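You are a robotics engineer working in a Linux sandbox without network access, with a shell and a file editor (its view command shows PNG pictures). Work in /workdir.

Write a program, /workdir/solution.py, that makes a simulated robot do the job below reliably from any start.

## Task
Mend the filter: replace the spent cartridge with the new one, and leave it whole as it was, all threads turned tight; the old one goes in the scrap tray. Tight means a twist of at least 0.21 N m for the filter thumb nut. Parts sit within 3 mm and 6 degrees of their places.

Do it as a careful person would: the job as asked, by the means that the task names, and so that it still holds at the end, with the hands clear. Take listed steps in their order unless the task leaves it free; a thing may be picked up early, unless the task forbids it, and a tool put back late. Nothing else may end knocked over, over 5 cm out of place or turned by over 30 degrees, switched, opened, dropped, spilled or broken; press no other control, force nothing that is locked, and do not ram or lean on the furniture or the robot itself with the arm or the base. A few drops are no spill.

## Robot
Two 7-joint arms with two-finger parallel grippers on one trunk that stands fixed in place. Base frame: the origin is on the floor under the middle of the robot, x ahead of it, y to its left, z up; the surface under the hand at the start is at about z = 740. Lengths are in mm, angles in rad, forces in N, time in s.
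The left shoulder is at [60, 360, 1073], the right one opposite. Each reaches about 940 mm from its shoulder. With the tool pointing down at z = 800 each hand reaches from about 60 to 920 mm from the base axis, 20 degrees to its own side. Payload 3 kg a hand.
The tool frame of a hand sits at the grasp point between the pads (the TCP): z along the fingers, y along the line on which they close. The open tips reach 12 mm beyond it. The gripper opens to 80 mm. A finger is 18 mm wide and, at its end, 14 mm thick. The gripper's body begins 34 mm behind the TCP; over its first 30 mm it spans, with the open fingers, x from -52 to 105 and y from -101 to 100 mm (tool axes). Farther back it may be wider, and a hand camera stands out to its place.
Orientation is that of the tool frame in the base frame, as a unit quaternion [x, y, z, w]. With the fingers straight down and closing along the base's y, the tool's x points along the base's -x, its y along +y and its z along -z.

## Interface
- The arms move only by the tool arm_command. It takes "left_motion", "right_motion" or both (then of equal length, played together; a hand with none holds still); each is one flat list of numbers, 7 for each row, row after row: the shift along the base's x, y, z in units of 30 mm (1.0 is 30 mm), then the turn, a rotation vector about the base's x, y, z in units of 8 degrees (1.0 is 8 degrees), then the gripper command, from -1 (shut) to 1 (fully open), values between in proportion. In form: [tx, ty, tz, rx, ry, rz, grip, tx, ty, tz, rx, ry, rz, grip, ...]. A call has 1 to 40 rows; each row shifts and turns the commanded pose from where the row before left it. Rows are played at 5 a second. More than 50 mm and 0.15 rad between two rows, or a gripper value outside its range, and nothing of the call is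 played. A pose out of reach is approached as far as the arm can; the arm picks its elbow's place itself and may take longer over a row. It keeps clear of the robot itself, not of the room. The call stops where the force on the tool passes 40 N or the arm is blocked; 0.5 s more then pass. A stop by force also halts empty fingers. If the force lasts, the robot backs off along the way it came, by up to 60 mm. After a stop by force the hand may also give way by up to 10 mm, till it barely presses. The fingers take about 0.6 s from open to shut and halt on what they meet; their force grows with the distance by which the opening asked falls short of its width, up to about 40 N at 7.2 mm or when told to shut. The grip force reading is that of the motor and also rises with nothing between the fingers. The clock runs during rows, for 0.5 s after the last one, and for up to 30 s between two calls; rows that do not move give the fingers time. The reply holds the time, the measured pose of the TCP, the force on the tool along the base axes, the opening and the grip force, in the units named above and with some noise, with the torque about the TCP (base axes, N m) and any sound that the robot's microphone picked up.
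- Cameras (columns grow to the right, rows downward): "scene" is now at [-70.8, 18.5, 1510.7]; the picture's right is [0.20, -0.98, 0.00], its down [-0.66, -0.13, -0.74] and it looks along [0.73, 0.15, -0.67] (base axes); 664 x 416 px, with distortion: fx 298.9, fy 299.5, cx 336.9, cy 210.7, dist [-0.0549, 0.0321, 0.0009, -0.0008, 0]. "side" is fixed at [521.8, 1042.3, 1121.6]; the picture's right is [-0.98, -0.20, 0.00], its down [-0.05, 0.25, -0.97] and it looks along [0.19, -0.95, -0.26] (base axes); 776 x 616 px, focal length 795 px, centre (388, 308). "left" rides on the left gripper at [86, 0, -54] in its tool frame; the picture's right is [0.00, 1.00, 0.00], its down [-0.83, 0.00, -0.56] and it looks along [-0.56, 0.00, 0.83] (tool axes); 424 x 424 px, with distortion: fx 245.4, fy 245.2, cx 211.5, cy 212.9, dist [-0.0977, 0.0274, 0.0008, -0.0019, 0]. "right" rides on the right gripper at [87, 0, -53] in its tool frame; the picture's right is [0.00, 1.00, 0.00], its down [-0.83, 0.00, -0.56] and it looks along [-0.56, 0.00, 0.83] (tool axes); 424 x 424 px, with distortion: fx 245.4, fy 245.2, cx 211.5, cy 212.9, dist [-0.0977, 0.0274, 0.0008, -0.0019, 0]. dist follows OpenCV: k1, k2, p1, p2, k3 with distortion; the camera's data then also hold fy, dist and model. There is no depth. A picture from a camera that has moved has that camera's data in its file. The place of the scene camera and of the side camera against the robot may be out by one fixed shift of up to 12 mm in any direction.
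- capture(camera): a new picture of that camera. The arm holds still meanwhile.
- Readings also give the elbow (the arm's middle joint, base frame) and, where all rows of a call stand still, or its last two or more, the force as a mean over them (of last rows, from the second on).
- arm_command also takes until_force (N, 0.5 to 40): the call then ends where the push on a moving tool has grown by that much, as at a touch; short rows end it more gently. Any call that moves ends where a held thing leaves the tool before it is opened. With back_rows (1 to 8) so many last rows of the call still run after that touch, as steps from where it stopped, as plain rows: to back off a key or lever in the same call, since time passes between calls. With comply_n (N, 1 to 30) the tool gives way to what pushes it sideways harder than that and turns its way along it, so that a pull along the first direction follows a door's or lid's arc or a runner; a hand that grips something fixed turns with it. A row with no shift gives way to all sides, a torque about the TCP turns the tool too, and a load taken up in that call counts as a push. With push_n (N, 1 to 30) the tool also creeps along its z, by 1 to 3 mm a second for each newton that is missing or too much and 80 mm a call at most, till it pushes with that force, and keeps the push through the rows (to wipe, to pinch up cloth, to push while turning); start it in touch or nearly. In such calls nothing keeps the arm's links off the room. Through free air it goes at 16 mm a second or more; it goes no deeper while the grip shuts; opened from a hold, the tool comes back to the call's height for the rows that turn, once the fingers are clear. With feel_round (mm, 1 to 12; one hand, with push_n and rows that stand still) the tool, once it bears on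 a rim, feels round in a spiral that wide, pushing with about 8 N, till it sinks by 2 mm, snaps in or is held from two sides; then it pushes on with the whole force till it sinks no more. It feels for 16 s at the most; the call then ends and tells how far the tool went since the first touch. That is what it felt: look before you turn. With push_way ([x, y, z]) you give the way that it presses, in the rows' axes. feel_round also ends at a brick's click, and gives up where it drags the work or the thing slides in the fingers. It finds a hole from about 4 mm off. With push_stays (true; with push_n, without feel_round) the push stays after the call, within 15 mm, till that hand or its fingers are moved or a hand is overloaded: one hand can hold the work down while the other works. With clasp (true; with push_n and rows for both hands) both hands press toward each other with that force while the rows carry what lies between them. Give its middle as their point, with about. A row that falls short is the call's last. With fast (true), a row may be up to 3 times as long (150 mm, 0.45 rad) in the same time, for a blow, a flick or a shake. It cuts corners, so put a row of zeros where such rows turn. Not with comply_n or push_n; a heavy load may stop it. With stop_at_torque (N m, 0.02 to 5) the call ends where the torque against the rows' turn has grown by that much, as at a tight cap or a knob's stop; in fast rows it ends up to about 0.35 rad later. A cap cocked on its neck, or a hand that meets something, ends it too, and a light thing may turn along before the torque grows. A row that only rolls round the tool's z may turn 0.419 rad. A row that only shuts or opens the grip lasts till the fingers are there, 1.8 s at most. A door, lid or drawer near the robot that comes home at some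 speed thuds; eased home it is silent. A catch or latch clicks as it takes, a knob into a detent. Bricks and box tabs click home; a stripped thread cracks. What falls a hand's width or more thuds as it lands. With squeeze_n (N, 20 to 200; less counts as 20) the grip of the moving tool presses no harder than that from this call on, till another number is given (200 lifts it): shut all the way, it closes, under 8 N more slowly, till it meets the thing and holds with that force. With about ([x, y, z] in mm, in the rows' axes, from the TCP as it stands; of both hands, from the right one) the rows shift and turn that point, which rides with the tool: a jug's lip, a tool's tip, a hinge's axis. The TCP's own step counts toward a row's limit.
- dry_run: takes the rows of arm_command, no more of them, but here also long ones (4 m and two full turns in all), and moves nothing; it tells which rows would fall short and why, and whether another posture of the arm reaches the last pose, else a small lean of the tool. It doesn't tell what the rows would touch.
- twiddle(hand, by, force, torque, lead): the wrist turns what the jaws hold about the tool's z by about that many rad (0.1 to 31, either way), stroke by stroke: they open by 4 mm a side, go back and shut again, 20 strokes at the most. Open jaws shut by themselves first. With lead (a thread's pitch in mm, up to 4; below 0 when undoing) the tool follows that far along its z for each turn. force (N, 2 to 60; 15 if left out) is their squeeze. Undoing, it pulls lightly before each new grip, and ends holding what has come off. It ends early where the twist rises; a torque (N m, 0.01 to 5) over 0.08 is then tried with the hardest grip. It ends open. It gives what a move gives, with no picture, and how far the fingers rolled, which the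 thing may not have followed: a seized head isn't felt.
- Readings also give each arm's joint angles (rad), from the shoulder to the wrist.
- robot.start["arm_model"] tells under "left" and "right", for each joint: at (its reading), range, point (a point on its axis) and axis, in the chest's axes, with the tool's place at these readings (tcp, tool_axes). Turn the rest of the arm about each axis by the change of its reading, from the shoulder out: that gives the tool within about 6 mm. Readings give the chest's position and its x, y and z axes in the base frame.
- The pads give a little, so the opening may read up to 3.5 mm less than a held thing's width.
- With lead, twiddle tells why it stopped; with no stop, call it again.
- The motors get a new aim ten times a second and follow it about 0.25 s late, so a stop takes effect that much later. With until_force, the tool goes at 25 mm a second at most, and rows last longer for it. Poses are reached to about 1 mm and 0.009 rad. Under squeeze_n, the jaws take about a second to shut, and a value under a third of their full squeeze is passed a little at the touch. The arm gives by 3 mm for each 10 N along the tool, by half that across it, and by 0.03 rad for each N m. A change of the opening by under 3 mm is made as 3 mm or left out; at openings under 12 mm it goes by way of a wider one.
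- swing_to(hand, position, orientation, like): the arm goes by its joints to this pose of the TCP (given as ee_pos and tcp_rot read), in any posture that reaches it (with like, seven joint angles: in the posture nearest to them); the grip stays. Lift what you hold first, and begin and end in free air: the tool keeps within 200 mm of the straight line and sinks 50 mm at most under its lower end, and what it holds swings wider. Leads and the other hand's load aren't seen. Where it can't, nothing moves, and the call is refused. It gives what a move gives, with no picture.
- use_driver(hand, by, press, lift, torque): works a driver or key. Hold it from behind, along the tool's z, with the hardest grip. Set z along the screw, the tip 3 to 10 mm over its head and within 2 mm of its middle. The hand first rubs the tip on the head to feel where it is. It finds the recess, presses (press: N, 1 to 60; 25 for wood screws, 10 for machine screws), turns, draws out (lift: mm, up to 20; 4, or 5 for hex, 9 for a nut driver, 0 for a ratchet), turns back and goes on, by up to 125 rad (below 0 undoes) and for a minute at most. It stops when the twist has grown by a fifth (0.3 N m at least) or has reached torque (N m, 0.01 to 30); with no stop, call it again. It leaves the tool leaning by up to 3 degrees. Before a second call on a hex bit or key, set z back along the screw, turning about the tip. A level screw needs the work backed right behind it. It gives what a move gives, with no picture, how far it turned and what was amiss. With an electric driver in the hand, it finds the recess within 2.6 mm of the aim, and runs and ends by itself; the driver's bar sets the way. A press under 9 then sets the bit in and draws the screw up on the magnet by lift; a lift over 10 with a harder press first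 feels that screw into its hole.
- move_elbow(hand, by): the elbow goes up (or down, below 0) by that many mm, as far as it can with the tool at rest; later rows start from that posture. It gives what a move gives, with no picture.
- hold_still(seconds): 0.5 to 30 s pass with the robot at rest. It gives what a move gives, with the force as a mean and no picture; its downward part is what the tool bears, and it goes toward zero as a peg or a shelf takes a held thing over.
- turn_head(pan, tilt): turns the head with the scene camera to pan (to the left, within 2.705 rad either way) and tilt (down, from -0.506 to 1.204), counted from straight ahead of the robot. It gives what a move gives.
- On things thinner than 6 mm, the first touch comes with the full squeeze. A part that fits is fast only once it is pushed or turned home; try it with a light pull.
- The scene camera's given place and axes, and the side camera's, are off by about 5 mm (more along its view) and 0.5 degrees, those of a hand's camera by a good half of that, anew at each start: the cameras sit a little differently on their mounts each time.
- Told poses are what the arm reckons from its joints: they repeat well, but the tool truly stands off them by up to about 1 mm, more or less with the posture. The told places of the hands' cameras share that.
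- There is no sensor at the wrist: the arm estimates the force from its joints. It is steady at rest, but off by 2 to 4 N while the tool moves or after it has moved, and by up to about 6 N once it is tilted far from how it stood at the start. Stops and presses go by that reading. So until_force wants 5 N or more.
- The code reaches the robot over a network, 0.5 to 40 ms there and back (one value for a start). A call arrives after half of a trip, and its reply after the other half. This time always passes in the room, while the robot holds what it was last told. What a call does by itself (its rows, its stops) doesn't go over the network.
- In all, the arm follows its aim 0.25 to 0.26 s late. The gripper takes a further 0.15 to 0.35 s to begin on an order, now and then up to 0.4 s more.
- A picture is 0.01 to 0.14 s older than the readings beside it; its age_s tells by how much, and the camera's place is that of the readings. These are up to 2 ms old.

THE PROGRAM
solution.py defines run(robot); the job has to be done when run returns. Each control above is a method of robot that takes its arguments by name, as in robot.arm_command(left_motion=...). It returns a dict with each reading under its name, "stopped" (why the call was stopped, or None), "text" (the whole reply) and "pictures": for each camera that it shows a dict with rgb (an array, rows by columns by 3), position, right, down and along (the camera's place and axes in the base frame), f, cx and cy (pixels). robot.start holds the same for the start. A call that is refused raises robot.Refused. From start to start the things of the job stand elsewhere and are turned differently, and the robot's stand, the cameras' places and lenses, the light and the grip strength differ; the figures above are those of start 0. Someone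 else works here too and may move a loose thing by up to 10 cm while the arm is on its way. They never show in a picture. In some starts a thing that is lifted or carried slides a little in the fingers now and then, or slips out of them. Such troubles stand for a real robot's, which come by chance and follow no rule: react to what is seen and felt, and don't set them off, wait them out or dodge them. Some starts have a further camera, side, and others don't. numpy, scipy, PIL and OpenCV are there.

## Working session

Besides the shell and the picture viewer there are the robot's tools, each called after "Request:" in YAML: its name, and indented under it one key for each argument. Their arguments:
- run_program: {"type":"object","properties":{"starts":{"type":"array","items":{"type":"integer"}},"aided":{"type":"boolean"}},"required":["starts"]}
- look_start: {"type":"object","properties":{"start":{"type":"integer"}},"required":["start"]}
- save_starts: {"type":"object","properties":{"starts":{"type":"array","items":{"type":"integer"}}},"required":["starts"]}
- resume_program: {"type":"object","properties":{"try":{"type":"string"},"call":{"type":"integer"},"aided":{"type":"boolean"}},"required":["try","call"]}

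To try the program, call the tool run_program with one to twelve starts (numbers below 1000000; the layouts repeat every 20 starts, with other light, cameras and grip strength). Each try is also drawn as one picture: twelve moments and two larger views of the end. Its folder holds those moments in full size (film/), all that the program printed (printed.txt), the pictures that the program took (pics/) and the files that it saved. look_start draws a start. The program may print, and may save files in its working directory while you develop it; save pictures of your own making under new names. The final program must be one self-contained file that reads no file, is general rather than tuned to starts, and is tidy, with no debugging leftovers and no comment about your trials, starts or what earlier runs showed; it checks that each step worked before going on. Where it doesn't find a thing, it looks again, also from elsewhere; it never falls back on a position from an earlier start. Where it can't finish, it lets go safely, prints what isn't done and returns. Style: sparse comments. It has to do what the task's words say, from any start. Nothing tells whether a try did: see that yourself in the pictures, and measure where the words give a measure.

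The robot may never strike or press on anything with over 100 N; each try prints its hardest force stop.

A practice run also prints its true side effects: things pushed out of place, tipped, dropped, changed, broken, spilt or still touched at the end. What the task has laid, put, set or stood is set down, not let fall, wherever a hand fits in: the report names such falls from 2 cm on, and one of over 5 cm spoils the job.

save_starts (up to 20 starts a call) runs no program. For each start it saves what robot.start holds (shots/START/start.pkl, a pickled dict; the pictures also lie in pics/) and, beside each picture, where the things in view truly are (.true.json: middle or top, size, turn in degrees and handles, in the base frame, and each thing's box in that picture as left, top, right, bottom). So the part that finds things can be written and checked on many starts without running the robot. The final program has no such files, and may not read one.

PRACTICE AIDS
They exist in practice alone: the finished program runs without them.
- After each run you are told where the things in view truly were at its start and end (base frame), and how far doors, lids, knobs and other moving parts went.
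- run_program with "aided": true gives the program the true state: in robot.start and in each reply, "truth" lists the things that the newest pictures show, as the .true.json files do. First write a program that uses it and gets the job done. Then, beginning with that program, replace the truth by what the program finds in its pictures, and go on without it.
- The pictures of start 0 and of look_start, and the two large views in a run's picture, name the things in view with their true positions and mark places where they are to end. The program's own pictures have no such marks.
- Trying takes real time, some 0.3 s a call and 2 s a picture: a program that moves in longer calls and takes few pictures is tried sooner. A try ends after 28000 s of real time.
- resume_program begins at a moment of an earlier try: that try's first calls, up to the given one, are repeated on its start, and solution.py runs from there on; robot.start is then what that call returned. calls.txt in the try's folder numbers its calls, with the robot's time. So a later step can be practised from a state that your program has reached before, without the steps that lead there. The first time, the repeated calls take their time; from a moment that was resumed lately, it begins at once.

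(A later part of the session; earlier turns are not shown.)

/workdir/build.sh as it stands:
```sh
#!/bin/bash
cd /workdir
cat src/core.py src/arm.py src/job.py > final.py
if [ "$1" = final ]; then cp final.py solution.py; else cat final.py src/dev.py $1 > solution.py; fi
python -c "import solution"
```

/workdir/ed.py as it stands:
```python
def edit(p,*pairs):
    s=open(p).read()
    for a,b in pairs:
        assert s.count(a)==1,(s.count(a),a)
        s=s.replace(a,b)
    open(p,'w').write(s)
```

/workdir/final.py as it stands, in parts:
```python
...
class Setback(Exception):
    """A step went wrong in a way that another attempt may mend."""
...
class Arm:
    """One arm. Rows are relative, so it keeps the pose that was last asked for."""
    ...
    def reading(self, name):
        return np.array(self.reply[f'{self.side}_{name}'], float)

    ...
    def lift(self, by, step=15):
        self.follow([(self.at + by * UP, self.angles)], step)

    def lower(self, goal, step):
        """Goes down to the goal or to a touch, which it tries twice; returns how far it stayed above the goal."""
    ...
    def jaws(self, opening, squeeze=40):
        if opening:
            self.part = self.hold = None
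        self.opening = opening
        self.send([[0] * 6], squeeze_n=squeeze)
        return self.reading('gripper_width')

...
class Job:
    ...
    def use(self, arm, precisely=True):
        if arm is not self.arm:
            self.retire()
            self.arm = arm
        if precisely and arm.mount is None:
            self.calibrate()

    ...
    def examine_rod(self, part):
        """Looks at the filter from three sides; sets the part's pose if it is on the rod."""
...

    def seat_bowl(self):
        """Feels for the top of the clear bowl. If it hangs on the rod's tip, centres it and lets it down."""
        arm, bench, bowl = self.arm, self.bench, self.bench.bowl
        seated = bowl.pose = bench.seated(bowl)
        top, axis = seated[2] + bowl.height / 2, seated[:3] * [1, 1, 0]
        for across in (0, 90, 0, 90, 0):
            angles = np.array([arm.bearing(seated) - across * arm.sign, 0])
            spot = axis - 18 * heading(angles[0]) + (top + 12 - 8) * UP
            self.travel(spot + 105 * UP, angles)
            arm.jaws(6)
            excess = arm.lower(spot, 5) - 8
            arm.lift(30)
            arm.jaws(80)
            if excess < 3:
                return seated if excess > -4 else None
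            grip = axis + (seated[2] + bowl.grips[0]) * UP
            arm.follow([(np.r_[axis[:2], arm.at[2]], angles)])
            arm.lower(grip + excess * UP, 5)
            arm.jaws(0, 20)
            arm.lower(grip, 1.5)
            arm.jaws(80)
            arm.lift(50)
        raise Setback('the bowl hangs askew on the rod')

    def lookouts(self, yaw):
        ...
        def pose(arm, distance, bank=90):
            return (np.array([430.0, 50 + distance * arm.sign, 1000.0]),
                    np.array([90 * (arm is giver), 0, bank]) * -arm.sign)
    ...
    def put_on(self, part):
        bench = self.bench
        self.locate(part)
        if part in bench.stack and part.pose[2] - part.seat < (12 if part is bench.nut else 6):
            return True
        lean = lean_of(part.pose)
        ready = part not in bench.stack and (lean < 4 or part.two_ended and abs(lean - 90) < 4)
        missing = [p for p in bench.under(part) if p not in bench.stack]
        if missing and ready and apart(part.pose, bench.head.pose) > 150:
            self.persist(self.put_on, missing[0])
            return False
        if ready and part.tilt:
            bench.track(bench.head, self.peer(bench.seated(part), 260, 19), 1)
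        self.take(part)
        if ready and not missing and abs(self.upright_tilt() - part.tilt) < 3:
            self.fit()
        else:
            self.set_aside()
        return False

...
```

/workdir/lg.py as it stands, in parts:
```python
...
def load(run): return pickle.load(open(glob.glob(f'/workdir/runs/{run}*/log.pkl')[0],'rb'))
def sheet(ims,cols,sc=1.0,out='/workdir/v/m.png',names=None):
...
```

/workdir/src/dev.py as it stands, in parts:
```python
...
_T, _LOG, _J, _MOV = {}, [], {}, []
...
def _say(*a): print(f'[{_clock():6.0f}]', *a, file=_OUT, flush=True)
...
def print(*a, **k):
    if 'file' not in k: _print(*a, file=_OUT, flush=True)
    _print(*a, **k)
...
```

Request:
run_program:
  starts: [158,159,160,161,162,163,164,189,165,166,167,168]

```text
start 158: the program ran to its end; ended at 1796 s after 926 calls; force stops 0; side effects: none; picture: runs/046_start158/film.png
truly, at the start (base frame, mm): filter head middle [653.0, 4.0, 828.0], turned -88.0 degrees; new cartridge middle [599.0, -251.0, 786.0], turned 34.0 degrees; pressure plate middle [653.0, 4.0, 874.0], turned -88.0 degrees; filter bowl middle [653.0, 4.0, 840.0], turned -88.0 degrees; filter thumb nut middle [653.0, 4.0, 896.0], turned -88.0 degrees; spent cartridge middle [653.0, 4.0, 828.0], turned -88.0 degrees; scrap top [581.0, 176.0, 753.0], turned -84.0 degrees; scrap tray middle [581.0, 176.0, 764.0], turned -84.0 degrees; filter parts board middle [642.0, -18.0, 744.0], turned -84.0 degrees
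truly, at the end (base frame, mm): filter head middle [653.0, 3.0, 828.0], turned -88.0 degrees; new cartridge middle [653.0, 3.0, 828.0], turned 3.0 degrees; pressure plate middle [653.0, 2.0, 874.0], turned -93.0 degrees; filter bowl middle [653.0, 2.0, 840.0], turned -86.0 degrees; filter thumb nut middle [653.0, 3.0, 896.0], turned -77.0 degrees; spent cartridge middle [568.0, 175.0, 790.0], turned -93.0 degrees; scrap top [581.0, 176.0, 753.0], turned -84.0 degrees
Setback: the bowl slipped out
Setback: the bowl hangs askew on the rod
Setback: the bowl hangs askew on the rod
Setback: the bowl hangs askew on the rod
Setback: the bowl hangs askew on the rod
Setback: the bowl hangs askew on the rod
Setback: the bowl slipped out
Setback: the new cartridge slipped out
Setback: the new cartridge slipped out
The filter has its new cartridge and is tight; the spent one is in the scrap tray.

start 159: the program ran to its end; ended at 820 s after 308 calls; force stops 0; side effects: none; picture: runs/046_start159/film.png
truly, at the start (base frame, mm): filter head middle [670.0, 65.0, 828.0], turned -73.0 degrees; new cartridge middle [646.0, -104.0, 786.0], turned 42.0 degrees; pressure plate middle [670.0, 65.0, 874.0], turned -73.0 degrees; filter bowl middle [670.0, 65.0, 840.0], turned -73.0 degrees; filter thumb nut middle [670.0, 65.0, 896.0], turned -73.0 degrees; spent cartridge middle [670.0, 65.0, 828.0], turned -73.0 degrees; scrap top [596.0, 236.0, 753.0], turned -86.0 degrees; scrap tray middle [596.0, 236.0, 764.0], turned -86.0 degrees
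truly, at the end (base frame, mm): filter head middle [670.0, 65.0, 828.0], turned -73.0 degrees; new cartridge middle [671.0, 65.0, 828.0], turned 58.0 degrees; pressure plate middle [671.0, 65.0, 874.0], turned -74.0 degrees; filter bowl middle [670.0, 65.0, 840.0], turned -73.0 degrees; filter thumb nut middle [670.0, 65.0, 896.0], turned -89.0 degrees; spent cartridge middle [590.0, 230.0, 790.0], turned -60.0 degrees; scrap top [596.0, 236.0, 753.0], turned -86.0 degrees
The filter has its new cartridge and is tight; the spent one is in the scrap tray.

start 160: the program ran to its end; ended at 847 s after 310 calls; force stops 0; side effects: none; picture: runs/046_start160/film.png
truly, at the start (base frame, mm): filter head middle [711.0, 113.0, 828.0], turned -67.0 degrees; new cartridge middle [637.0, -82.0, 786.0], turned -92.0 degrees; pressure plate middle [711.0, 113.0, 874.0], turned -67.0 degrees; filter bowl middle [711.0, 113.0, 840.0], turned -67.0 degrees; filter thumb nut middle [711.0, 113.0, 896.0], turned -67.0 degrees; spent cartridge middle [711.0, 113.0, 828.0], turned -67.0 degrees; scrap top [639.0, 322.0, 753.0], turned -85.0 degrees; scrap tray middle [639.0, 322.0, 764.0], turned -85.0 degrees
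truly, at the end (base frame, mm): filter head middle [711.0, 113.0, 828.0], turned -67.0 degrees; new cartridge middle [712.0, 113.0, 828.0], turned -108.0 degrees; pressure plate middle [712.0, 113.0, 874.0], turned -74.0 degrees; filter bowl middle [711.0, 113.0, 840.0], turned -67.0 degrees; filter thumb nut middle [711.0, 113.0, 896.0], turned -71.0 degrees; spent cartridge middle [648.0, 332.0, 774.0], turned 8.0 degrees; scrap top [639.0, 322.0, 753.0], turned -85.0 degrees
Setback: the spent cartridge slipped out
Setback: the new cartridge slipped out
The filter has its new cartridge and is tight; the spent one is in the scrap tray.

start 161: the program ran to its end; ended at 858 s after 331 calls; force stops 0; side effects: none; picture: runs/046_start161/film.png
truly, at the start (base frame, mm): filter head middle [663.0, 42.0, 828.0], turned -88.0 degrees; new cartridge middle [543.0, -106.0, 786.0], turned -67.0 degrees; pressure plate middle [663.0, 42.0, 874.0], turned -88.0 degrees; filter bowl middle [663.0, 42.0, 840.0], turned -88.0 degrees; filter thumb nut middle [663.0, 42.0, 896.0], turned -88.0 degrees; spent cartridge middle [663.0, 42.0, 828.0], turned -88.0 degrees; scrap top [614.0, 239.0, 753.0], turned -91.0 degrees; scrap tray middle [614.0, 239.0, 764.0], turned -91.0 degrees
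truly, at the end (base frame, mm): filter head middle [663.0, 42.0, 828.0], turned -88.0 degrees; new cartridge middle [662.0, 42.0, 828.0], turned -52.0 degrees; pressure plate middle [663.0, 42.0, 874.0], turned -88.0 degrees; filter bowl middle [663.0, 42.0, 840.0], turned -79.0 degrees; filter thumb nut middle [663.0, 42.0, 896.0], turned -76.0 degrees; spent cartridge middle [611.0, 239.0, 790.0], turned -74.0 degrees; scrap top [614.0, 239.0, 753.0], turned -91.0 degrees
Setback: the pressure plate has moved
Setback: the bowl slipped out
The filter has its new cartridge and is tight; the spent one is in the scrap tray.

start 162: the program ran to its end; ended at 842 s after 310 calls; force stops 0; side effects: none; picture: runs/046_start162/film.png
truly, at the start (base frame, mm): filter head middle [622.0, 20.0, 828.0], turned -98.0 degrees; new cartridge middle [596.0, -179.0, 786.0], turned -169.0 degrees; pressure plate middle [622.0, 20.0, 874.0], turned -98.0 degrees; filter bowl middle [622.0, 20.0, 840.0], turned -98.0 degrees; filter thumb nut middle [622.0, 20.0, 896.0], turned -98.0 degrees; spent cartridge middle [622.0, 20.0, 828.0], turned -98.0 degrees; scrap top [590.0, 230.0, 753.0], turned -91.0 degrees; scrap tray middle [590.0, 230.0, 764.0], turned -91.0 degrees; water filter leaflet middle [902.0, 354.0, 873.0], turned -85.0 degrees; filter parts board middle [627.0, 30.0, 744.0], turned -91.0 degrees
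truly, at the end (base frame, mm): filter head middle [622.0, 20.0, 828.0], turned -98.0 degrees; new cartridge middle [623.0, 20.0, 828.0], turned -151.0 degrees; pressure plate middle [622.0, 20.0, 874.0], turned -97.0 degrees; filter bowl middle [621.0, 20.0, 840.0], turned -100.0 degrees; filter thumb nut middle [622.0, 20.0, 896.0], turned -92.0 degrees; spent cartridge middle [578.0, 226.0, 790.0], turned -68.0 degrees; scrap top [590.0, 230.0, 753.0], turned -91.0 degrees
Setback: the pressure plate has moved
The filter has its new cartridge and is tight; the spent one is in the scrap tray.

start 163: the program ran to its end; ended at 846 s after 331 calls; force stops 0; side effects: none; picture: runs/046_start163/film.png
truly, at the start (base frame, mm): filter head middle [638.0, 53.0, 828.0], turned -97.0 degrees; new cartridge middle [558.0, -112.0, 786.0], turned -78.0 degrees; pressure plate middle [638.0, 53.0, 874.0], turned -97.0 degrees; filter bowl middle [638.0, 53.0, 840.0], turned -97.0 degrees; filter thumb nut middle [638.0, 53.0, 896.0], turned -97.0 degrees; spent cartridge middle [638.0, 53.0, 828.0], turned -97.0 degrees; scrap top [644.0, 244.0, 753.0], turned -93.0 degrees; scrap tray middle [644.0, 244.0, 764.0], turned -93.0 degrees
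truly, at the end (base frame, mm): filter head middle [638.0, 53.0, 828.0], turned -96.0 degrees; new cartridge middle [637.0, 53.0, 828.0], turned -63.0 degrees; pressure plate middle [638.0, 53.0, 874.0], turned -103.0 degrees; filter bowl middle [637.0, 52.0, 840.0], turned -101.0 degrees; filter thumb nut middle [638.0, 53.0, 896.0], turned -98.0 degrees; spent cartridge middle [631.0, 242.0, 790.0], turned -87.0 degrees; scrap top [644.0, 244.0, 753.0], turned -93.0 degrees
Setback: the bowl slipped out
The filter has its new cartridge and is tight; the spent one is in the scrap tray.

start 164: the program ran to its end; ended at 844 s after 302 calls; force stops 0; side effects: none; picture: runs/046_start164/film.png
truly, at the start (base frame, mm): filter head middle [640.0, 125.0, 828.0], turned -76.0 degrees; new cartridge middle [645.0, -73.0, 786.0], turned 135.0 degrees; pressure plate middle [640.0, 125.0, 874.0], turned -76.0 degrees; filter bowl middle [640.0, 125.0, 840.0], turned -76.0 degrees; filter thumb nut middle [640.0, 125.0, 896.0], turned -76.0 degrees; spent cartridge middle [640.0, 125.0, 828.0], turned -76.0 degrees; scrap top [595.0, 292.0, 753.0], turned -87.0 degrees; scrap tray middle [595.0, 292.0, 764.0], turned -87.0 degrees
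truly, at the end (base frame, mm): filter head middle [639.0, 124.0, 828.0], turned -77.0 degrees; new cartridge middle [639.0, 125.0, 828.0], turned 149.0 degrees; pressure plate middle [640.0, 125.0, 874.0], turned -77.0 degrees; filter bowl middle [640.0, 124.0, 840.0], turned -76.0 degrees; filter thumb nut middle [639.0, 124.0, 896.0], turned -68.0 degrees; spent cartridge middle [577.0, 292.0, 790.0], turned -58.0 degrees; scrap top [596.0, 292.0, 753.0], turned -87.0 degrees
The filter has its new cartridge and is tight; the spent one is in the scrap tray.

start 189: the program ran to its end; ended at 950 s after 418 calls; force stops 0; side effects: none; picture: runs/046_start189/film.png
truly, at the start (base frame, mm): filter head middle [676.0, -33.0, 828.0], turned -81.0 degrees; new cartridge middle [475.0, -125.0, 760.0], turned 104.0 degrees; pressure plate middle [676.0, -33.0, 874.0], turned -81.0 degrees; filter bowl middle [676.0, -33.0, 840.0], turned -81.0 degrees; filter thumb nut middle [676.0, -33.0, 896.0], turned -81.0 degrees; spent cartridge middle [676.0, -33.0, 828.0], turned -81.0 degrees; scrap top [592.0, 160.0, 753.0], turned -85.0 degrees; scrap tray middle [592.0, 160.0, 764.0], turned -85.0 degrees; filter parts board middle [649.0, -36.0, 744.0], turned -85.0 degrees; water filter leaflet middle [922.0, 203.0, 873.0], turned -92.0 degrees
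truly, at the end (base frame, mm): filter head middle [675.0, -33.0, 828.0], turned -83.0 degrees; new cartridge middle [676.0, -34.0, 828.0], turned 94.0 degrees; pressure plate middle [675.0, -34.0, 874.0], turned -79.0 degrees; filter bowl middle [676.0, -33.0, 840.0], turned -161.0 degrees; filter thumb nut middle [675.0, -33.0, 896.0], turned -75.0 degrees; spent cartridge middle [585.0, 162.0, 790.0], turned -89.0 degrees; scrap top [592.0, 160.0, 753.0], turned -85.0 degrees
Setback: the new cartridge slipped out
The filter has its new cartridge and is tight; the spent one is in the scrap tray.

start 165: the program ran to its end; ended at 816 s after 305 calls; force stops 0; side effects: none; picture: runs/046_start165/film.png
truly, at the start (base frame, mm): filter head middle [727.0, 63.0, 828.0], turned -74.0 degrees; new cartridge middle [632.0, -71.0, 786.0], turned -85.0 degrees; pressure plate middle [727.0, 63.0, 874.0], turned -74.0 degrees; filter bowl middle [727.0, 63.0, 840.0], turned -74.0 degrees; filter thumb nut middle [727.0, 63.0, 896.0], turned -74.0 degrees; spent cartridge middle [727.0, 63.0, 828.0], turned -74.0 degrees; scrap top [675.0, 262.0, 753.0], turned -86.0 degrees; scrap tray middle [675.0, 262.0, 764.0], turned -86.0 degrees
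truly, at the end (base frame, mm): filter head middle [726.0, 63.0, 828.0], turned -75.0 degrees; new cartridge middle [726.0, 63.0, 828.0], turned -86.0 degrees; pressure plate middle [726.0, 64.0, 874.0], turned -75.0 degrees; filter bowl middle [727.0, 63.0, 840.0], turned -75.0 degrees; filter thumb nut middle [726.0, 63.0, 896.0], turned -69.0 degrees; spent cartridge middle [686.0, 241.0, 790.0], turned -63.0 degrees; scrap top [674.0, 262.0, 753.0], turned -86.0 degrees
The filter has its new cartridge and is tight; the spent one is in the scrap tray.

start 166: the program ran to its end; ended at 882 s after 332 calls; force stops 0; side effects: none; picture: runs/046_start166/film.png
truly, at the start (base frame, mm): filter head middle [716.0, -9.0, 828.0], turned -84.0 degrees; new cartridge middle [554.0, -253.0, 786.0], turned 62.0 degrees; pressure plate middle [716.0, -9.0, 874.0], turned -84.0 degrees; filter bowl middle [716.0, -9.0, 840.0], turned -84.0 degrees; filter thumb nut middle [716.0, -9.0, 896.0], turned -84.0 degrees; spent cartridge middle [716.0, -9.0, 828.0], turned -84.0 degrees; scrap top [643.0, 174.0, 753.0], turned -91.0 degrees; scrap tray middle [643.0, 174.0, 764.0], turned -91.0 degrees; filter parts board middle [679.0, -27.0, 744.0], turned -91.0 degrees
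truly, at the end (base frame, mm): filter head middle [716.0, -9.0, 828.0], turned -84.0 degrees; new cartridge middle [717.0, -10.0, 828.0], turned 69.0 degrees; pressure plate middle [717.0, -10.0, 874.0], turned -73.0 degrees; filter bowl middle [717.0, -11.0, 840.0], turned -84.0 degrees; filter thumb nut middle [716.0, -9.0, 896.0], turned -63.0 degrees; spent cartridge middle [630.0, 172.0, 790.0], turned -88.0 degrees; scrap top [643.0, 174.0, 753.0], turned -91.0 degrees
Setback: the new cartridge slipped out
The filter has its new cartridge and is tight; the spent one is in the scrap tray.

start 167: the program ran to its end; ended at 822 s after 302 calls; force stops 0; side effects: none; picture: runs/046_start167/film.png
truly, at the start (base frame, mm): filter head middle [615.0, -1.0, 828.0], turned -112.0 degrees; new cartridge middle [582.0, -140.0, 786.0], turned 137.0 degrees; pressure plate middle [615.0, -1.0, 874.0], turned -112.0 degrees; filter bowl middle [615.0, -1.0, 840.0], turned -112.0 degrees; filter thumb nut middle [615.0, -1.0, 896.0], turned -112.0 degrees; spent cartridge middle [615.0, -1.0, 828.0], turned -112.0 degrees; scrap top [618.0, 175.0, 753.0], turned -96.0 degrees; scrap tray middle [618.0, 175.0, 764.0], turned -96.0 degrees; filter parts board middle [636.0, -29.0, 744.0], turned -96.0 degrees
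truly, at the end (base frame, mm): filter head middle [616.0, -1.0, 828.0], turned -112.0 degrees; new cartridge middle [615.0, 0.0, 828.0], turned 151.0 degrees; pressure plate middle [616.0, 0.0, 874.0], turned -111.0 degrees; filter bowl middle [616.0, -1.0, 840.0], turned 166.0 degrees; filter thumb nut middle [616.0, -1.0, 896.0], turned 89.0 degrees; spent cartridge middle [614.0, 179.0, 790.0], turned -111.0 degrees; scrap top [619.0, 175.0, 753.0], turned -96.0 degrees
The filter has its new cartridge and is tight; the spent one is in the scrap tray.

start 168: the program ran to its end; ended at 825 s after 294 calls; force stops 0; side effects: none; picture: runs/046_start168/film.png
truly, at the start (base frame, mm): filter head middle [671.0, 47.0, 828.0], turned -96.0 degrees; new cartridge middle [648.0, -156.0, 786.0], turned 74.0 degrees; pressure plate middle [671.0, 47.0, 874.0], turned -96.0 degrees; filter bowl middle [671.0, 47.0, 840.0], turned -96.0 degrees; filter thumb nut middle [671.0, 47.0, 896.0], turned -96.0 degrees; spent cartridge middle [671.0, 47.0, 828.0], turned -96.0 degrees; scrap top [653.0, 232.0, 753.0], turned -93.0 degrees; scrap tray middle [653.0, 232.0, 764.0], turned -93.0 degrees; filter parts board middle [683.0, 30.0, 744.0], turned -93.0 degrees
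truly, at the end (base frame, mm): filter head middle [670.0, 47.0, 828.0], turned -96.0 degrees; new cartridge middle [670.0, 46.0, 828.0], turned 89.0 degrees; pressure plate middle [670.0, 46.0, 874.0], turned -96.0 degrees; filter bowl middle [671.0, 46.0, 840.0], turned -96.0 degrees; filter thumb nut middle [670.0, 47.0, 896.0], turned -92.0 degrees; spent cartridge middle [640.0, 228.0, 790.0], turned -81.0 degrees; scrap top [653.0, 231.0, 753.0], turned -93.0 degrees
The filter has its new cartridge and is tight; the spent one is in the scrap tray.
```

View /workdir/runs/046_start158/film.png

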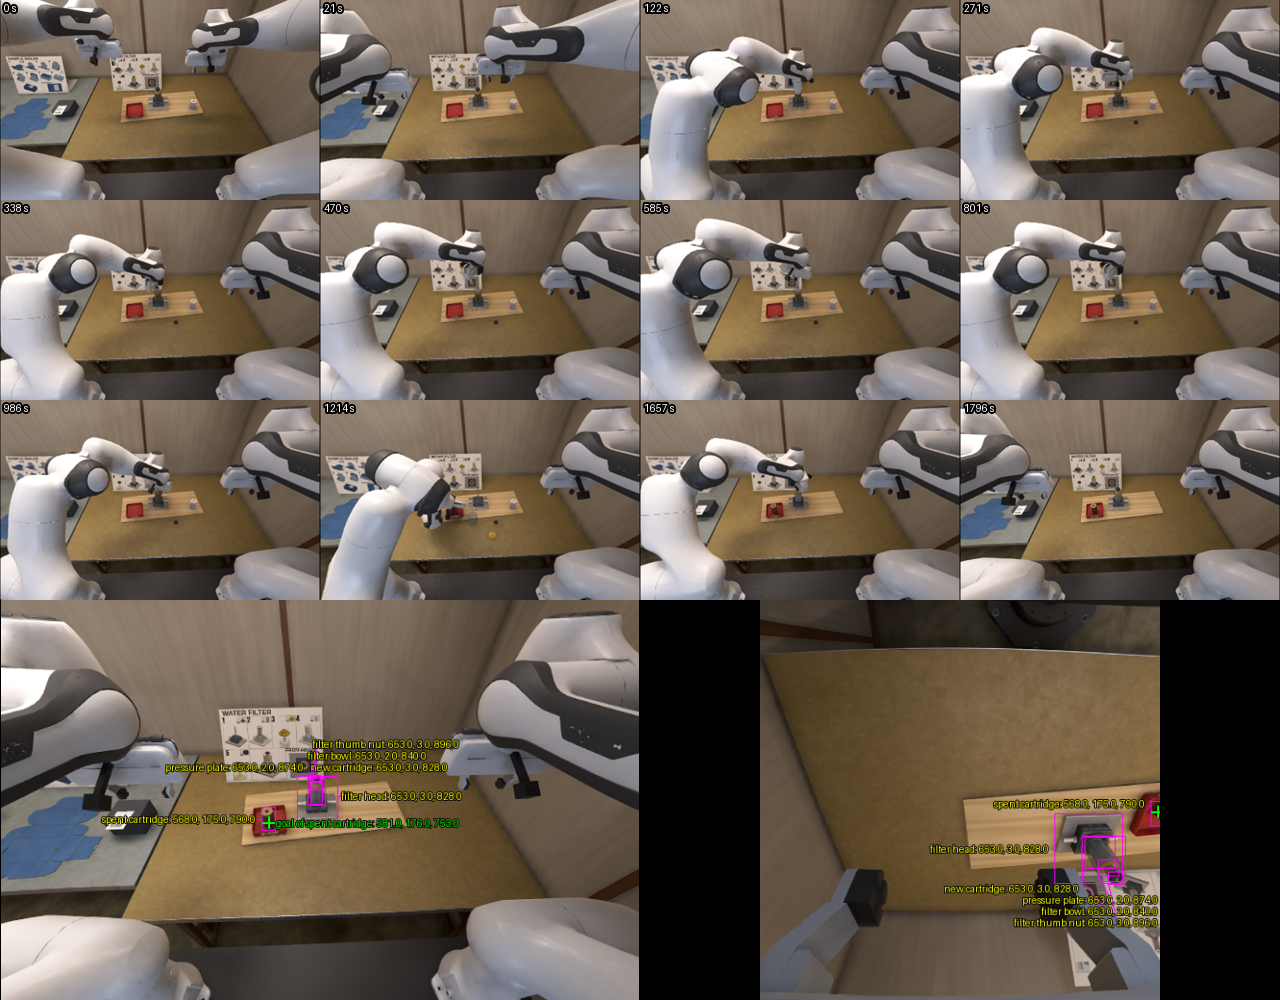

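```bash
cd /workdir && ls runs/046_start158/pics | wc -l && ls runs/046_start158/pics | grep png | head -90 | tr '\n' ' ' && grep -n capture runs/046_start158/calls.txt | head -70 | cut -d: -f2 | awk '{printf "%s@%s ", $1,$2}'; cat lg.py; cat src/dev.py
```

```text
240
000_left.png 000_right.png 000_scene.png 000_side.png 010_scene.png 020_right.png 032_left.png 034_left.png 036_left.png 039_left.png 041_left.png 044_left.png 047_left.png 049_left.png 052_left.png 073_left.png 075_left.png 078_left.png 089_left.png 097_left.png 100_left.png 102_left.png 187_left.png 189_left.png 191_left.png 275_left.png 277_left.png 279_left.png 362_left.png 364_left.png 367_left.png 449_left.png 451_left.png 453_left.png 535_left.png 537_left.png 540_left.png 612_left.png 621_left.png 623_left.png 625_left.png 627_left.png 629_left.png 632_left.png 635_left.png 648_left.png 650_left.png 652_left.png 655_left.png 661_left.png 672_left.png 674_left.png 676_left.png 679_left.png 681_left.png 683_left.png 685_left.png 688_left.png 690_left.png 699_left.png 712_right.png 716_right.png 718_right.png 722_right.png 726_right.png 729_right.png 733_right.png 736_right.png 740_right.png 745_right.png 747_right.png 766_right.png 772_right.png 775_right.png 780_right.png 786_right.png 788_right.png 796_right.png 797_right.png 800_right.png 820_left.png 823_left.png 825_left.png 827_left.png 829_left.png 831_left.png 834_left.png 836_left.png 841_left.png 842_left.png 9@9.5 18@18.0 27@32.6 29@35.2 31@36.0 33@38.6 35@41.4 38@43.3 40@45.3 42@49.1 44@51.3 61@265.2 63@269.1 65@271.2 75@285.6 83@297.7 85@301.6 87@303.8 166@436.0 168@439.8 170@442.0 249@575.5 251@579.3 253@581.5 332@714.4 334@718.2 336@720.5 415@853.2 417@857.1 419@859.4 498@991.4 500@995.2 503@998.4 573@1117.6 582@1136.5 584@1140.4 586@1142.9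 588@1146.6 590@1150.4 592@1152.6 595@1153.9 608@1183.0 610@1186.8 612@1189.0 615@1191.9 621@1205.4 631@1223.8 633@1231.2 635@1233.2 638@1237.8 640@1244.2 642@1245.8 644@1249.4 647@1252.8 649@1255.4 658@1268.8 670@1286.5 674@1290.1 676@1290.9 680@1294.5 684@1298.4 687@1300.2 691@1304.1 694@1306.8 698@1310.9 703@1314.4 705@1317.1 724@1338.7 729@1348.0 732@1350.6 import pickle, glob, cv2, numpy as np, sys
def load(run): return pickle.load(open(glob.glob(f'/workdir/runs/{run}*/log.pkl')[0],'rb'))
def sheet(ims,cols,sc=1.0,out='/workdir/v/m.png',names=None):
    L=[]
    for k,im in enumerate(ims):
        if im.dtype!=np.uint8: im=np.clip(im,0,255).astype(np.uint8)
        if im.ndim==2: im=np.dstack([im]*3)
        im=cv2.resize(im,None,fx=sc,fy=sc,interpolation=cv2.INTER_AREA if sc<1 else cv2.INTER_CUBIC).copy()
        if names: cv2.putText(im,names[k],(3,12),0,0.4,(0,255,255),1)
        L.append(im)
    h=max(i.shape[0] for i in L); w=max(i.shape[1] for i in L)
    W=np.zeros((h*((len(L)+cols-1)//cols),w*min(cols,len(L)),3),np.uint8)
    for k,i in enumerate(L): W[k//cols*h:k//cols*h+i.shape[0],k%cols*w:k%cols*w+i.shape[1]]=i
    cv2.imwrite(out,W[...,::-1])


# ================================================================ development harness
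import pickle, sys, traceback, time, random
np.set_printoptions(precision=1, suppress=True, linewidth=200)
_T, _LOG, _J, _MOV = {}, [], {}, []
_NM = {'thumb nut': 'filter thumb nut', 'bowl': 'filter bowl', 'board': 'filter parts board'}
def _truth(th): return _T.get(_NM.get(th.name, th.name))
def _err(th, pose=None):
    pose = th.pose if pose is None else pose
    if pose is None: return f'{th.name}: none'
    t = _truth(th); s = f'{th.name} {pose[:3]} lean {lean_of(pose):.0f} az {azimuth(pose[3:]):.0f}'
    return s + (f" err {pose[:3] - t['centre']} true tilt {t['tilt']}" if t else '')
def _clock():
    j = _J['job']; return max(a.reply['clock'] for a in j.arms)
_OUT = None
def _say(*a): print(f'[{_clock():6.0f}]', *a, file=_OUT, flush=True)
_print = print
def print(*a, **k):
    if 'file' not in k: _print(*a, file=_OUT, flush=True)
    _print(*a, **k)
class _Robot:
    def __init__(s, r): s._r = r; s.Refused = r.Refused; s.start = r.start; s.drop = None
    def __getattr__(s, n):
        f = getattr(s._r, n)
        def g(**k):
            if n == 'arm_command' and s.drop is not None and _J['job'].arm.part:
                arm = _J['job'].arm; key = arm.side + '_motion'; rows = np.reshape(k[key], (-1, 7))
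                d = np.cumsum(np.linalg.norm(rows[:, :3], axis=1) * 30)
                if d[-1] > s.drop and 'until_force' not in k:
                    i = int(np.searchsorted(d, s.drop)); rows = rows[:i + 3].copy(); w = (arm.reading('gripper_width') + 12) / 40 - 1
                    rows[max(i - 1, 0):, 6] = min(w, 1); s.drop = None
                    r = f(**{key: rows.ravel().tolist()}); r['stopped'] = 'the held thing left the tool'; _say('INJECTED drop of', arm.part.name, r[arm.side + '_ee_pos'])
                    return r
                s.drop -= d[-1]
            r = f(**k)
            for t in r.get('truth', []): _T[t['name']] = t
            if n not in ('capture', 'dry_run'): _MOV.append((r['clock'], sys._getframe(1).f_code.co_name, {h: (r[h + '_ee_pos'], r[h + '_joint angles'], r[h + '_elbow'], r[h + '_ft_force'], r[h + '_gripper_width']) for h in ('left', 'right')}))
            if n == 'move_elbow' and len(_MOV) > 1: _say('ELBOW', k['hand'], np.round(_MOV[-2][2][k['hand']][2]), np.round(_MOV[-1][2][k['hand']][2]))
            if n == 'swing_to' and len(_MOV) > 1: _say('SWING', k['hand'], _MOV[-2][2][k['hand']][:2])
            if n == 'capture':
                fr = sys._getframe(1); tags = []
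                while fr and len(tags) < 6:
                    if fr.f_code.co_name not in ('look', 'peer', 'w', 'persist', 'run', '_run'): tags.append(fr.f_code.co_name + (':' + fr.f_locals['part'].name if getattr(fr.f_locals.get('part'), 'name', None) else ''))
                    fr = fr.f_back
                j = _J['job']; b = j.bench
                _LOG.append(dict(tag=' '.join(tags[:2]), pic=r['pictures'][k['camera']], truth=r.get('truth'), all=dict(_T), w=float(j.arm.reading('gripper_width')), hand=k['camera'], mount=j.arm.mount,
                                 p=j.arm.reading('ee_pos'), q=j.arm.reading('tcp_rot'), hold=j.arm.hold, clock=_clock(), stack=[p.name for p in b.stack],
                                 poses={t.name: None if t.pose is None else t.pose.copy() for t in (b.board, b.head, b.tray, *b.parts)}))
            elif n == 'dry_run':
                if 'every row' not in r['text']: _say('  dry:', r['text'][:110].replace('\n', ' '))
            elif (r.get('stopped') and 'as was asked' not in r['stopped']) or 'heard' in r.get('text', ''):
                h = _J['job'].arm.side; _say('  stop:', n, r['stopped'], r[h + '_ee_pos'], r[h + '_ft_force'], [l for l in r['text'].split('\n') if 'heard' in l])
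            return r
        return g
def _wrap(cls, name, show):
    f = getattr(cls, name)
    def w(self, *a, **k):
        r = f(self, *a, **k); m = show(self, r, *a)
        if m: _say(name, m)
        return r
    setattr(cls, name, w)
_wrap(Job, 'calibrate', lambda j, r: f'{j.arm.side} {j.arm.mount[:3]} {np.degrees(j.arm.mount[3:]).round(2).tolist()} {_err(j.bench.head)}')
_wrap(Job, 'examine', lambda j, r, p, *g: f'#{len(_LOG)} {r} {_err(p)}')
_wrap(Job, 'weigh', lambda j, r, p, v, m: f'  {r.score:.2f} lean {lean_of(r.pose):.0f}')
_wrap(Job, 'examine_rod', lambda j, r, p: f'#{len(_LOG)} {r} {_err(p)} head {j.bench.head.pose[:2]}')
_wrap(Job, 'height_on_rod', lambda j, r, p, v: f'  {r.score:.2f} rise {r.pose[2] - p.seat:.0f}' if len(v) == 3 else None)
_wrap(Job, 'choose_grasp', lambda j, r, p, *w: f'  {j.arm.side} ' + ('none' if r is None else f'{r.at} {r.angles} open {r.opening:.0f}'))
_wrap(Job, 'check_hold', lambda j, r: f'  {j.arm.hold[:3]} {j.upright_tilt():.1f}' + (f" true {j.arm.turn.inv().apply(_truth(j.arm.part)['centre'] - j.arm.reading('ee_pos'))}" if _T else ''))
_wrap(Job, 'placing', lambda j, r, *a: f'  {r[0]} {r[1]}')
_wrap(Arm, 'lower', lambda a, r, g, s: f'  above {r:.1f} z {a.at[2]:.1f} F {a.reading("ft_force")}' if r else None)
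_wrap(Job, 'twist', lambda j, r: _J.setdefault('tw', []).append(round(float(r), 2)))
_wrap(Job, 'pull_tight', lambda j, r: f"{r} {_J.pop('tw')}")
_wrap(Job, 'turn_over', lambda j, r: f'{j.arm.side} {j.arm.hold}')
_lifted = Job.lifted
def _lift(self, part):
    _lifted(self, part); n = _J.setdefault('n', {}); n[part.name] = n.get(part.name, 0) + 1
    self.robot.drop = _J['rng'].uniform(*_DROPS[part.name, n[part.name]]) if (part.name, n[part.name]) in _DROPS else None
Job.lifted = _lift
_DROPS = {}
_run = run
def run(robot):
    global _OUT; _OUT = open('dev.txt', 'w')
    init = Job.__init__
    def keep(self, r): init(self, r); _J['job'] = self
    Job.__init__ = keep; _J['rng'] = random.Random(str(robot.start['left_ee_pos']) + str(_DROPS))
    for t in robot.start.get('truth', []): _T[t['name']] = t
    t0 = time.process_time()
    try: _run(_Robot(robot))
    except Exception: print(traceback.format_exc()[-1500:])
    finally:
        pickle.dump(_LOG, open('log.pkl', 'wb')); pickle.dump(_MOV, open('mov.pkl', 'wb')); print('cpu', round(time.process_time() - t0), 'pics', len(_LOG))
        sys.stdout.flush()
```

```bash
cd /workdir && python - <<'E'
from lg import sheet
import cv2
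d='runs/046_start158/pics/'
n=['078','089','097','100','102','187','189','191','535','540','621','625']
sheet([cv2.imread(d+k+'_left.png')[...,::-1] for k in n],4,0.85,names=n)
E
sed -n 62,110p runs/046_start158/calls.txt | awk '{printf "%s@%s:%s ", $1,$2,substr($4,1,3)}'
```

```text
62@269.1:arm 63@269.1:cap 64@271.2:arm 65@271.2:cap 66@272.9:arm 67@274.4:arm 68@279.3:arm 69@280.0:arm 70@281.7:arm 71@282.6:arm 72@284.0:arm 73@284.0:dry 74@285.5:arm 75@285.6:cap 76@288.9:arm 77@290.5:arm 78@290.6:dry 79@292.1:arm 80@294.4:arm 81@295.5:arm 82@297.7:arm 83@297.7:cap 84@301.6:arm 85@301.6:cap 86@303.8:arm 87@303.8:cap 88@305.5:arm 89@306.8:arm 90@311.6:arm 91@312.3:arm 92@314.1:arm 93@315.0:arm 94@316.5:arm 95@317.2:arm 96@320.0:arm 97@322.1:arm 98@323.6:arm 99@324.3:arm 100@326.1:arm 101@327.2:arm 102@328.5:arm 103@331.7:arm 104@333.0:arm 105@337.6:arm 106@338.4:arm 107@340.1:arm 108@341.0:arm 109@342.5:arm 110@343.3:arm 
```

View /workdir/v/m.png

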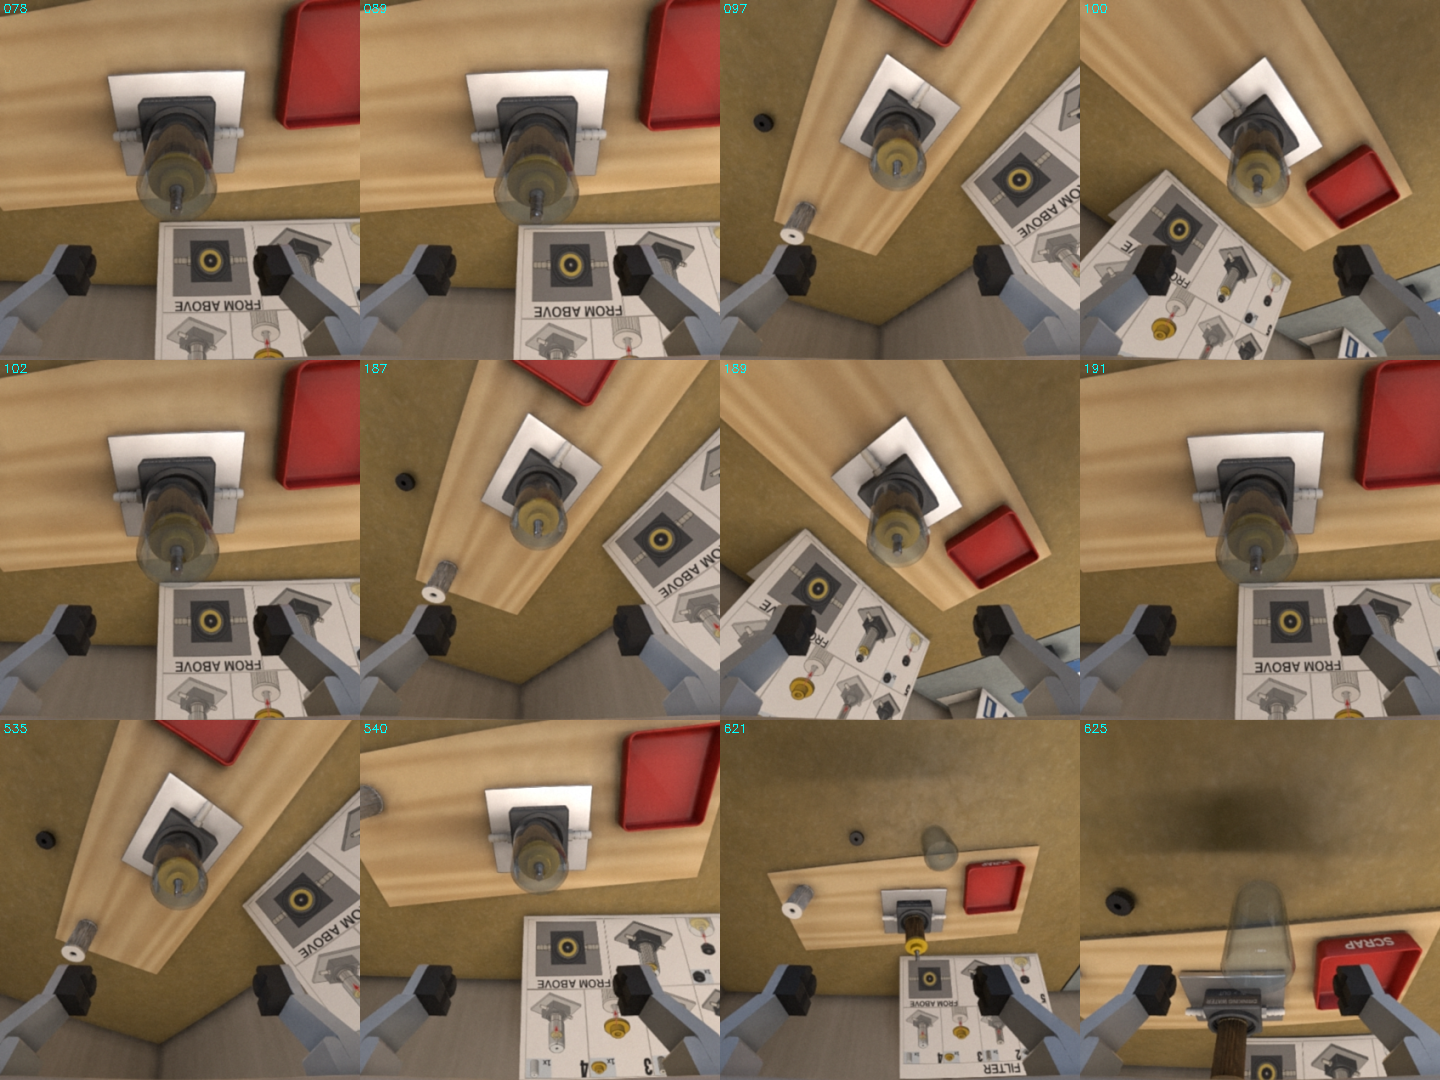

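```bash
cd /workdir && cat > bowl1.py <<'E'
def _steps(self):
    def probe():
        self.bench.stack.remove(self.bench.nut); self.bench.nut.pose = None
        self.use(self.arms[0])
        try: self.examine_rod(self.bench.bowl)
        except Setback as e: print(e)
        return True
    return [('probe', probe)]
Job.steps = _steps
_jaws = Arm.jaws
def _j(self, opening, squeeze=40):
    w = _jaws(self, opening, squeeze)
    self.robot.capture(camera='scene')
    t = _T['filter bowl']; h = _T['filter head']
    _say('jaws', opening, f'{w:.1f}', self.reading('ee_pos'), self.reading('ft_force'), 'bowl-head', np.subtract(t['centre'], h['centre']), t['tilt'], 'est head err', _J['job'].bench.head.pose[:2] - h['centre'][:2])
    return w
Arm.jaws = _j
E
./build.sh bowl1.py
```

```text
(no output)
```

Request:
resume_program:
  try: "046_start158"
  call: 82
  aided: true

```text
start 158: the program ran to its end; ended at 481 s after 135 calls; force stops 0; side effects: none; picture: runs/047_start158/film.png
truly, at the start (base frame, mm): filter head middle [653.0, 4.0, 828.0], turned -88.0 degrees; new cartridge middle [599.0, -251.0, 786.0], turned 34.0 degrees; pressure plate middle [653.0, 4.0, 874.0], turned -88.0 degrees; filter bowl middle [653.0, 4.0, 840.0], turned -88.0 degrees; filter thumb nut middle [653.0, 4.0, 896.0], turned -88.0 degrees; spent cartridge middle [653.0, 4.0, 828.0], turned -88.0 degrees; scrap top [581.0, 176.0, 753.0], turned -84.0 degrees; scrap tray middle [581.0, 176.0, 764.0], turned -84.0 degrees; filter parts board middle [642.0, -18.0, 744.0], turned -84.0 degrees
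truly, at the end (base frame, mm): filter head middle [653.0, 4.0, 828.0], turned -89.0 degrees; new cartridge middle [599.0, -251.0, 786.0], turned 34.0 degrees; pressure plate middle [653.0, 4.0, 874.0], turned -88.0 degrees; filter bowl middle [654.0, 2.0, 845.0], turned -87.0 degrees; filter thumb nut middle [474.0, -115.0, 748.0], turned -27.0 degrees; spent cartridge middle [653.0, 4.0, 828.0], turned -88.0 degrees; scrap top [581.0, 176.0, 753.0], turned -84.0 degrees
the bowl hangs askew on the rod
The filter has its new cartridge and is tight; the spent one is in the scrap tray.
cpu 4 pics 31
```

```bash
cd /workdir && cut -c1-220 runs/047_start158/dev.txt; python - <<'E'
import pickle
L=pickle.load(open('runs/047_start158/log.pkl','rb'))
print(L[-1]['all']['filter bowl'])
E
```

```text
[   337] calibrate left [ 2.4 -0.8  1. ] [-0.2, -0.08, 0.13] filter head [652.7   3.5 749. ] lean 90 az 92 err [ -0.3  -0.5 -79. ] true tilt 0
[   345] height_on_rod   0.17 rise 7
[   349] jaws 6 5.6 [637.2  12.9 996.9] [ 1.8 -1.3 -0.1] bowl-head [ 1. -2. 17.] 3 est head err [-0.3 -0.3]
[   356] lower   above 14.1 z 906.1 F [ 1.9 -1.6  0.6]
[   358] jaws 80 79.9 [636.8  12.3 935.8] [ 0.6 -1.5  0.6] bowl-head [ 1. -2. 17.] 4 est head err [-0.3 -0.3]
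[   364] jaws 0 57.4 [652.7   4.2 882.4] [ 1.5 -1.5  0.3] bowl-head [ 0. -2. 17.] 3 est head err [-0.3 -0.3]
[   368] lower   above 6.4 z 882.4 F [ 1.1 -1.1  0.1]
[   369] jaws 80 79.9 [653.1   3.9 882.4] [ 1.  -1.3  0. ] bowl-head [ 0. -2. 17.] 4 est head err [-0.3 -0.3]
[   375] jaws 6 5.0 [661.8  20.2 997. ] [ 1.4 -2.7 -0.1] bowl-head [ 0. -2. 17.] 4 est head err [-0.3 -0.3]
[   382] lower   above 13.9 z 905.9 F [ 0.7 -1.   1.6]
[   385] jaws 80 79.5 [661.2  19.7 935.7] [ 1.2 -1.3  0.5] bowl-head [ 1. -2. 17.] 4 est head err [-0.3 -0.3]
[   390] jaws 0 57.4 [652.2   3.4 882.2] [ 2.1 -1.4 -0.2] bowl-head [ 0. -2. 17.] 4 est head err [-0.3 -0.3]
[   394] lower   above 6.1 z 882.1 F [ 0.7 -1.8  1.5]
[   395] jaws 80 79.9 [652.2   3.5 882.1] [ 0.5 -1.1  1.4] bowl-head [ 0. -2. 17.] 3 est head err [-0.3 -0.3]
[   396] ELBOW left [ 314.  311. 1273.] [ 291.  275. 1288.]
[   402] jaws 6 5.6 [638.2  12.9 996.4] [ 0.2 -1.5  0.8] bowl-head [ 0. -2. 17.] 3 est head err [-0.3 -0.3]
[   409] lower   above 14.1 z 906.1 F [ 0.4 -1.2  0.7]
[   411] jaws 80 79.9 [638.   13.3 935.8] [ 1.9 -0.8  0.4] bowl-head [ 0. -2. 17.] 3 est head err [-0.3 -0.3]
[   417] jaws 0 57.4 [652.7   3.7 882. ] [ 0.8 -1.8  0.3] bowl-head [ 0. -2. 17.] 3 est head err [-0.3 -0.3]
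[   421] lower   above 5.9 z 881.9 F [ 0.7 -0.4 -0.1]
[   422] jaws 80 79.9 [652.9   3.9 881.9] [ 0.8 -0.3 -0.4] bowl-head [ 0. -2. 17.] 3 est head err [-0.3 -0.3]
[   428] jaws 6 5.9 [661.6  19.3 996.4] [ 0.  -1.8  0.6] bowl-head [ 0. -2. 17.] 3 est head err [-0.3 -0.3]
[   435] lower   above 14.3 z 906.3 F [ 1.6 -1.3  0.6]
[   438] jaws 80 79.9 [661.3  19.4 936.2] [ 0.9 -2.1  0.6] bowl-head [ 0. -2. 17.] 4 est head err [-0.3 -0.3]
[   443] jaws 0 57.4 [652.1   3.1 882.4] [ 0.8 -1.   1. ] bowl-head [ 0. -2. 17.] 3 est head err [-0.3 -0.3]
[   447] lower   above 6.1 z 882.1 F [ 0.  -1.7  1.4]
[   448] jaws 80 79.9 [652.3   3.4 882.1] [-0.1 -1.4  1.1] bowl-head [ 0. -2. 17.] 3 est head err [-0.3 -0.3]
[   454] jaws 6 5.9 [636.8  13.  997.3] [ 1.1 -0.5  0. ] bowl-head [ 0. -2. 17.] 3 est head err [-0.3 -0.3]
[   461] lower   above 14.2 z 906.2 F [ 1.4 -0.8  1.4]
[   464] jaws 80 79.9 [636.9  13.3 936.5] [ 1.4 -1.2  0.9] bowl-head [ 0. -2. 17.] 3 est head err [-0.3 -0.3]
[   470] jaws 0 57.4 [652.5   4.2 882.1] [ 0.8 -0.8 -0.4] bowl-head [ 0. -2. 17.] 3 est head err [-0.3 -0.3]
[   473] lower   above 6.7 z 882.7 F [ 0.6 -0.3  1.5]
[   474] jaws 80 79.9 [652.9   3.6 882.5] [ 1.4 -0.8 -1.1] bowl-head [ 1. -2. 17.] 4 est head err [-0.3 -0.3]
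the bowl hangs askew on the rod
The filter has its new cartridge and is tight; the spent one is in the scrap tray.
cpu 4 pics 31
{'name': 'filter bowl', 'centre': [654.0, 2.0, 845.0], 'size': [58.0, 58.0, 97.0], 'yaw': -87.0, 'tilt': 4, 'foot_top_z': [794.0, 896.0]}
```

```bash
cd /workdir && cp final.py final_v1.py && python - <<'E'
from ed import edit
edit('src/job.py',
('''    def seat_bowl(self):
        """Feels for the top of the clear bowl. If it hangs on the rod's tip, centres it and lets it down."""
        arm, bench, bowl = self.arm, self.bench, self.bench.bowl
        seated = bowl.pose = bench.seated(bowl)
        top, axis = seated[2] + bowl.height / 2, seated[:3] * [1, 1, 0]
        for across in (0, 90, 0, 90, 0):
''','''    def seat_bowl(self):
        """Feels for the clear bowl's pose. If it hangs on the rod's tip or the collar, tries to ease it down."""
        arm, bench, bowl = self.arm, self.bench, self.bench.bowl
        seated = bowl.pose = bench.seated(bowl)
        top, axis = seated[2] + bowl.height / 2, seated[:3] * [1, 1, 0]
        for tries, across in enumerate((0, 90, 0, 90, 0)):
'''),
('''                return seated if excess > -4 else None
            grip =''','''                return seated if excess > -4 else None
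            if tries == 4:
                return seated + excess * np.eye(6)[2]
            grip ='''),
('''            arm.jaws(0, 20)
            arm.lower(grip, 1.5)
            arm.jaws(80)
            arm.lift(50)
        raise Setback('the bowl hangs askew on the rod')
''','''            arm.jaws(0, 20)
            arm.lift(4, 2)
            arm.lower(grip, 1.5)
            arm.jaws(80)
            arm.lift(50)
'''),
('''part.pose[2] - part.seat < (12 if part is bench.nut else 6):''','''part.pose[2] - part.seat < {bench.nut: 12, bench.bowl: 2}.get(part, 6):'''))
E
./build.sh bowl1.py
```

```text
(no output)
```

Request:
resume_program:
  try: "046_start158"
  call: 82
  aided: true

```text
start 158: the program ran to its end; ended at 475 s after 129 calls; force stops 0; side effects: none; picture: runs/048_start158/film.png
truly, at the start (base frame, mm): filter head middle [653.0, 4.0, 828.0], turned -88.0 degrees; new cartridge middle [599.0, -251.0, 786.0], turned 34.0 degrees; pressure plate middle [653.0, 4.0, 874.0], turned -88.0 degrees; filter bowl middle [653.0, 4.0, 840.0], turned -88.0 degrees; filter thumb nut middle [653.0, 4.0, 896.0], turned -88.0 degrees; spent cartridge middle [653.0, 4.0, 828.0], turned -88.0 degrees; scrap top [581.0, 176.0, 753.0], turned -84.0 degrees; scrap tray middle [581.0, 176.0, 764.0], turned -84.0 degrees; filter parts board middle [642.0, -18.0, 744.0], turned -84.0 degrees
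truly, at the end (base frame, mm): filter head middle [653.0, 4.0, 828.0], turned -89.0 degrees; new cartridge middle [599.0, -251.0, 786.0], turned 34.0 degrees; pressure plate middle [653.0, 3.0, 874.0], turned -89.0 degrees; filter bowl middle [653.0, 4.0, 840.0], turned -89.0 degrees; filter thumb nut middle [474.0, -115.0, 748.0], turned -27.0 degrees; spent cartridge middle [653.0, 3.0, 828.0], turned -89.0 degrees; scrap top [581.0, 176.0, 753.0], turned -84.0 degrees
The filter has its new cartridge and is tight; the spent one is in the scrap tray.
cpu 4 pics 29
```

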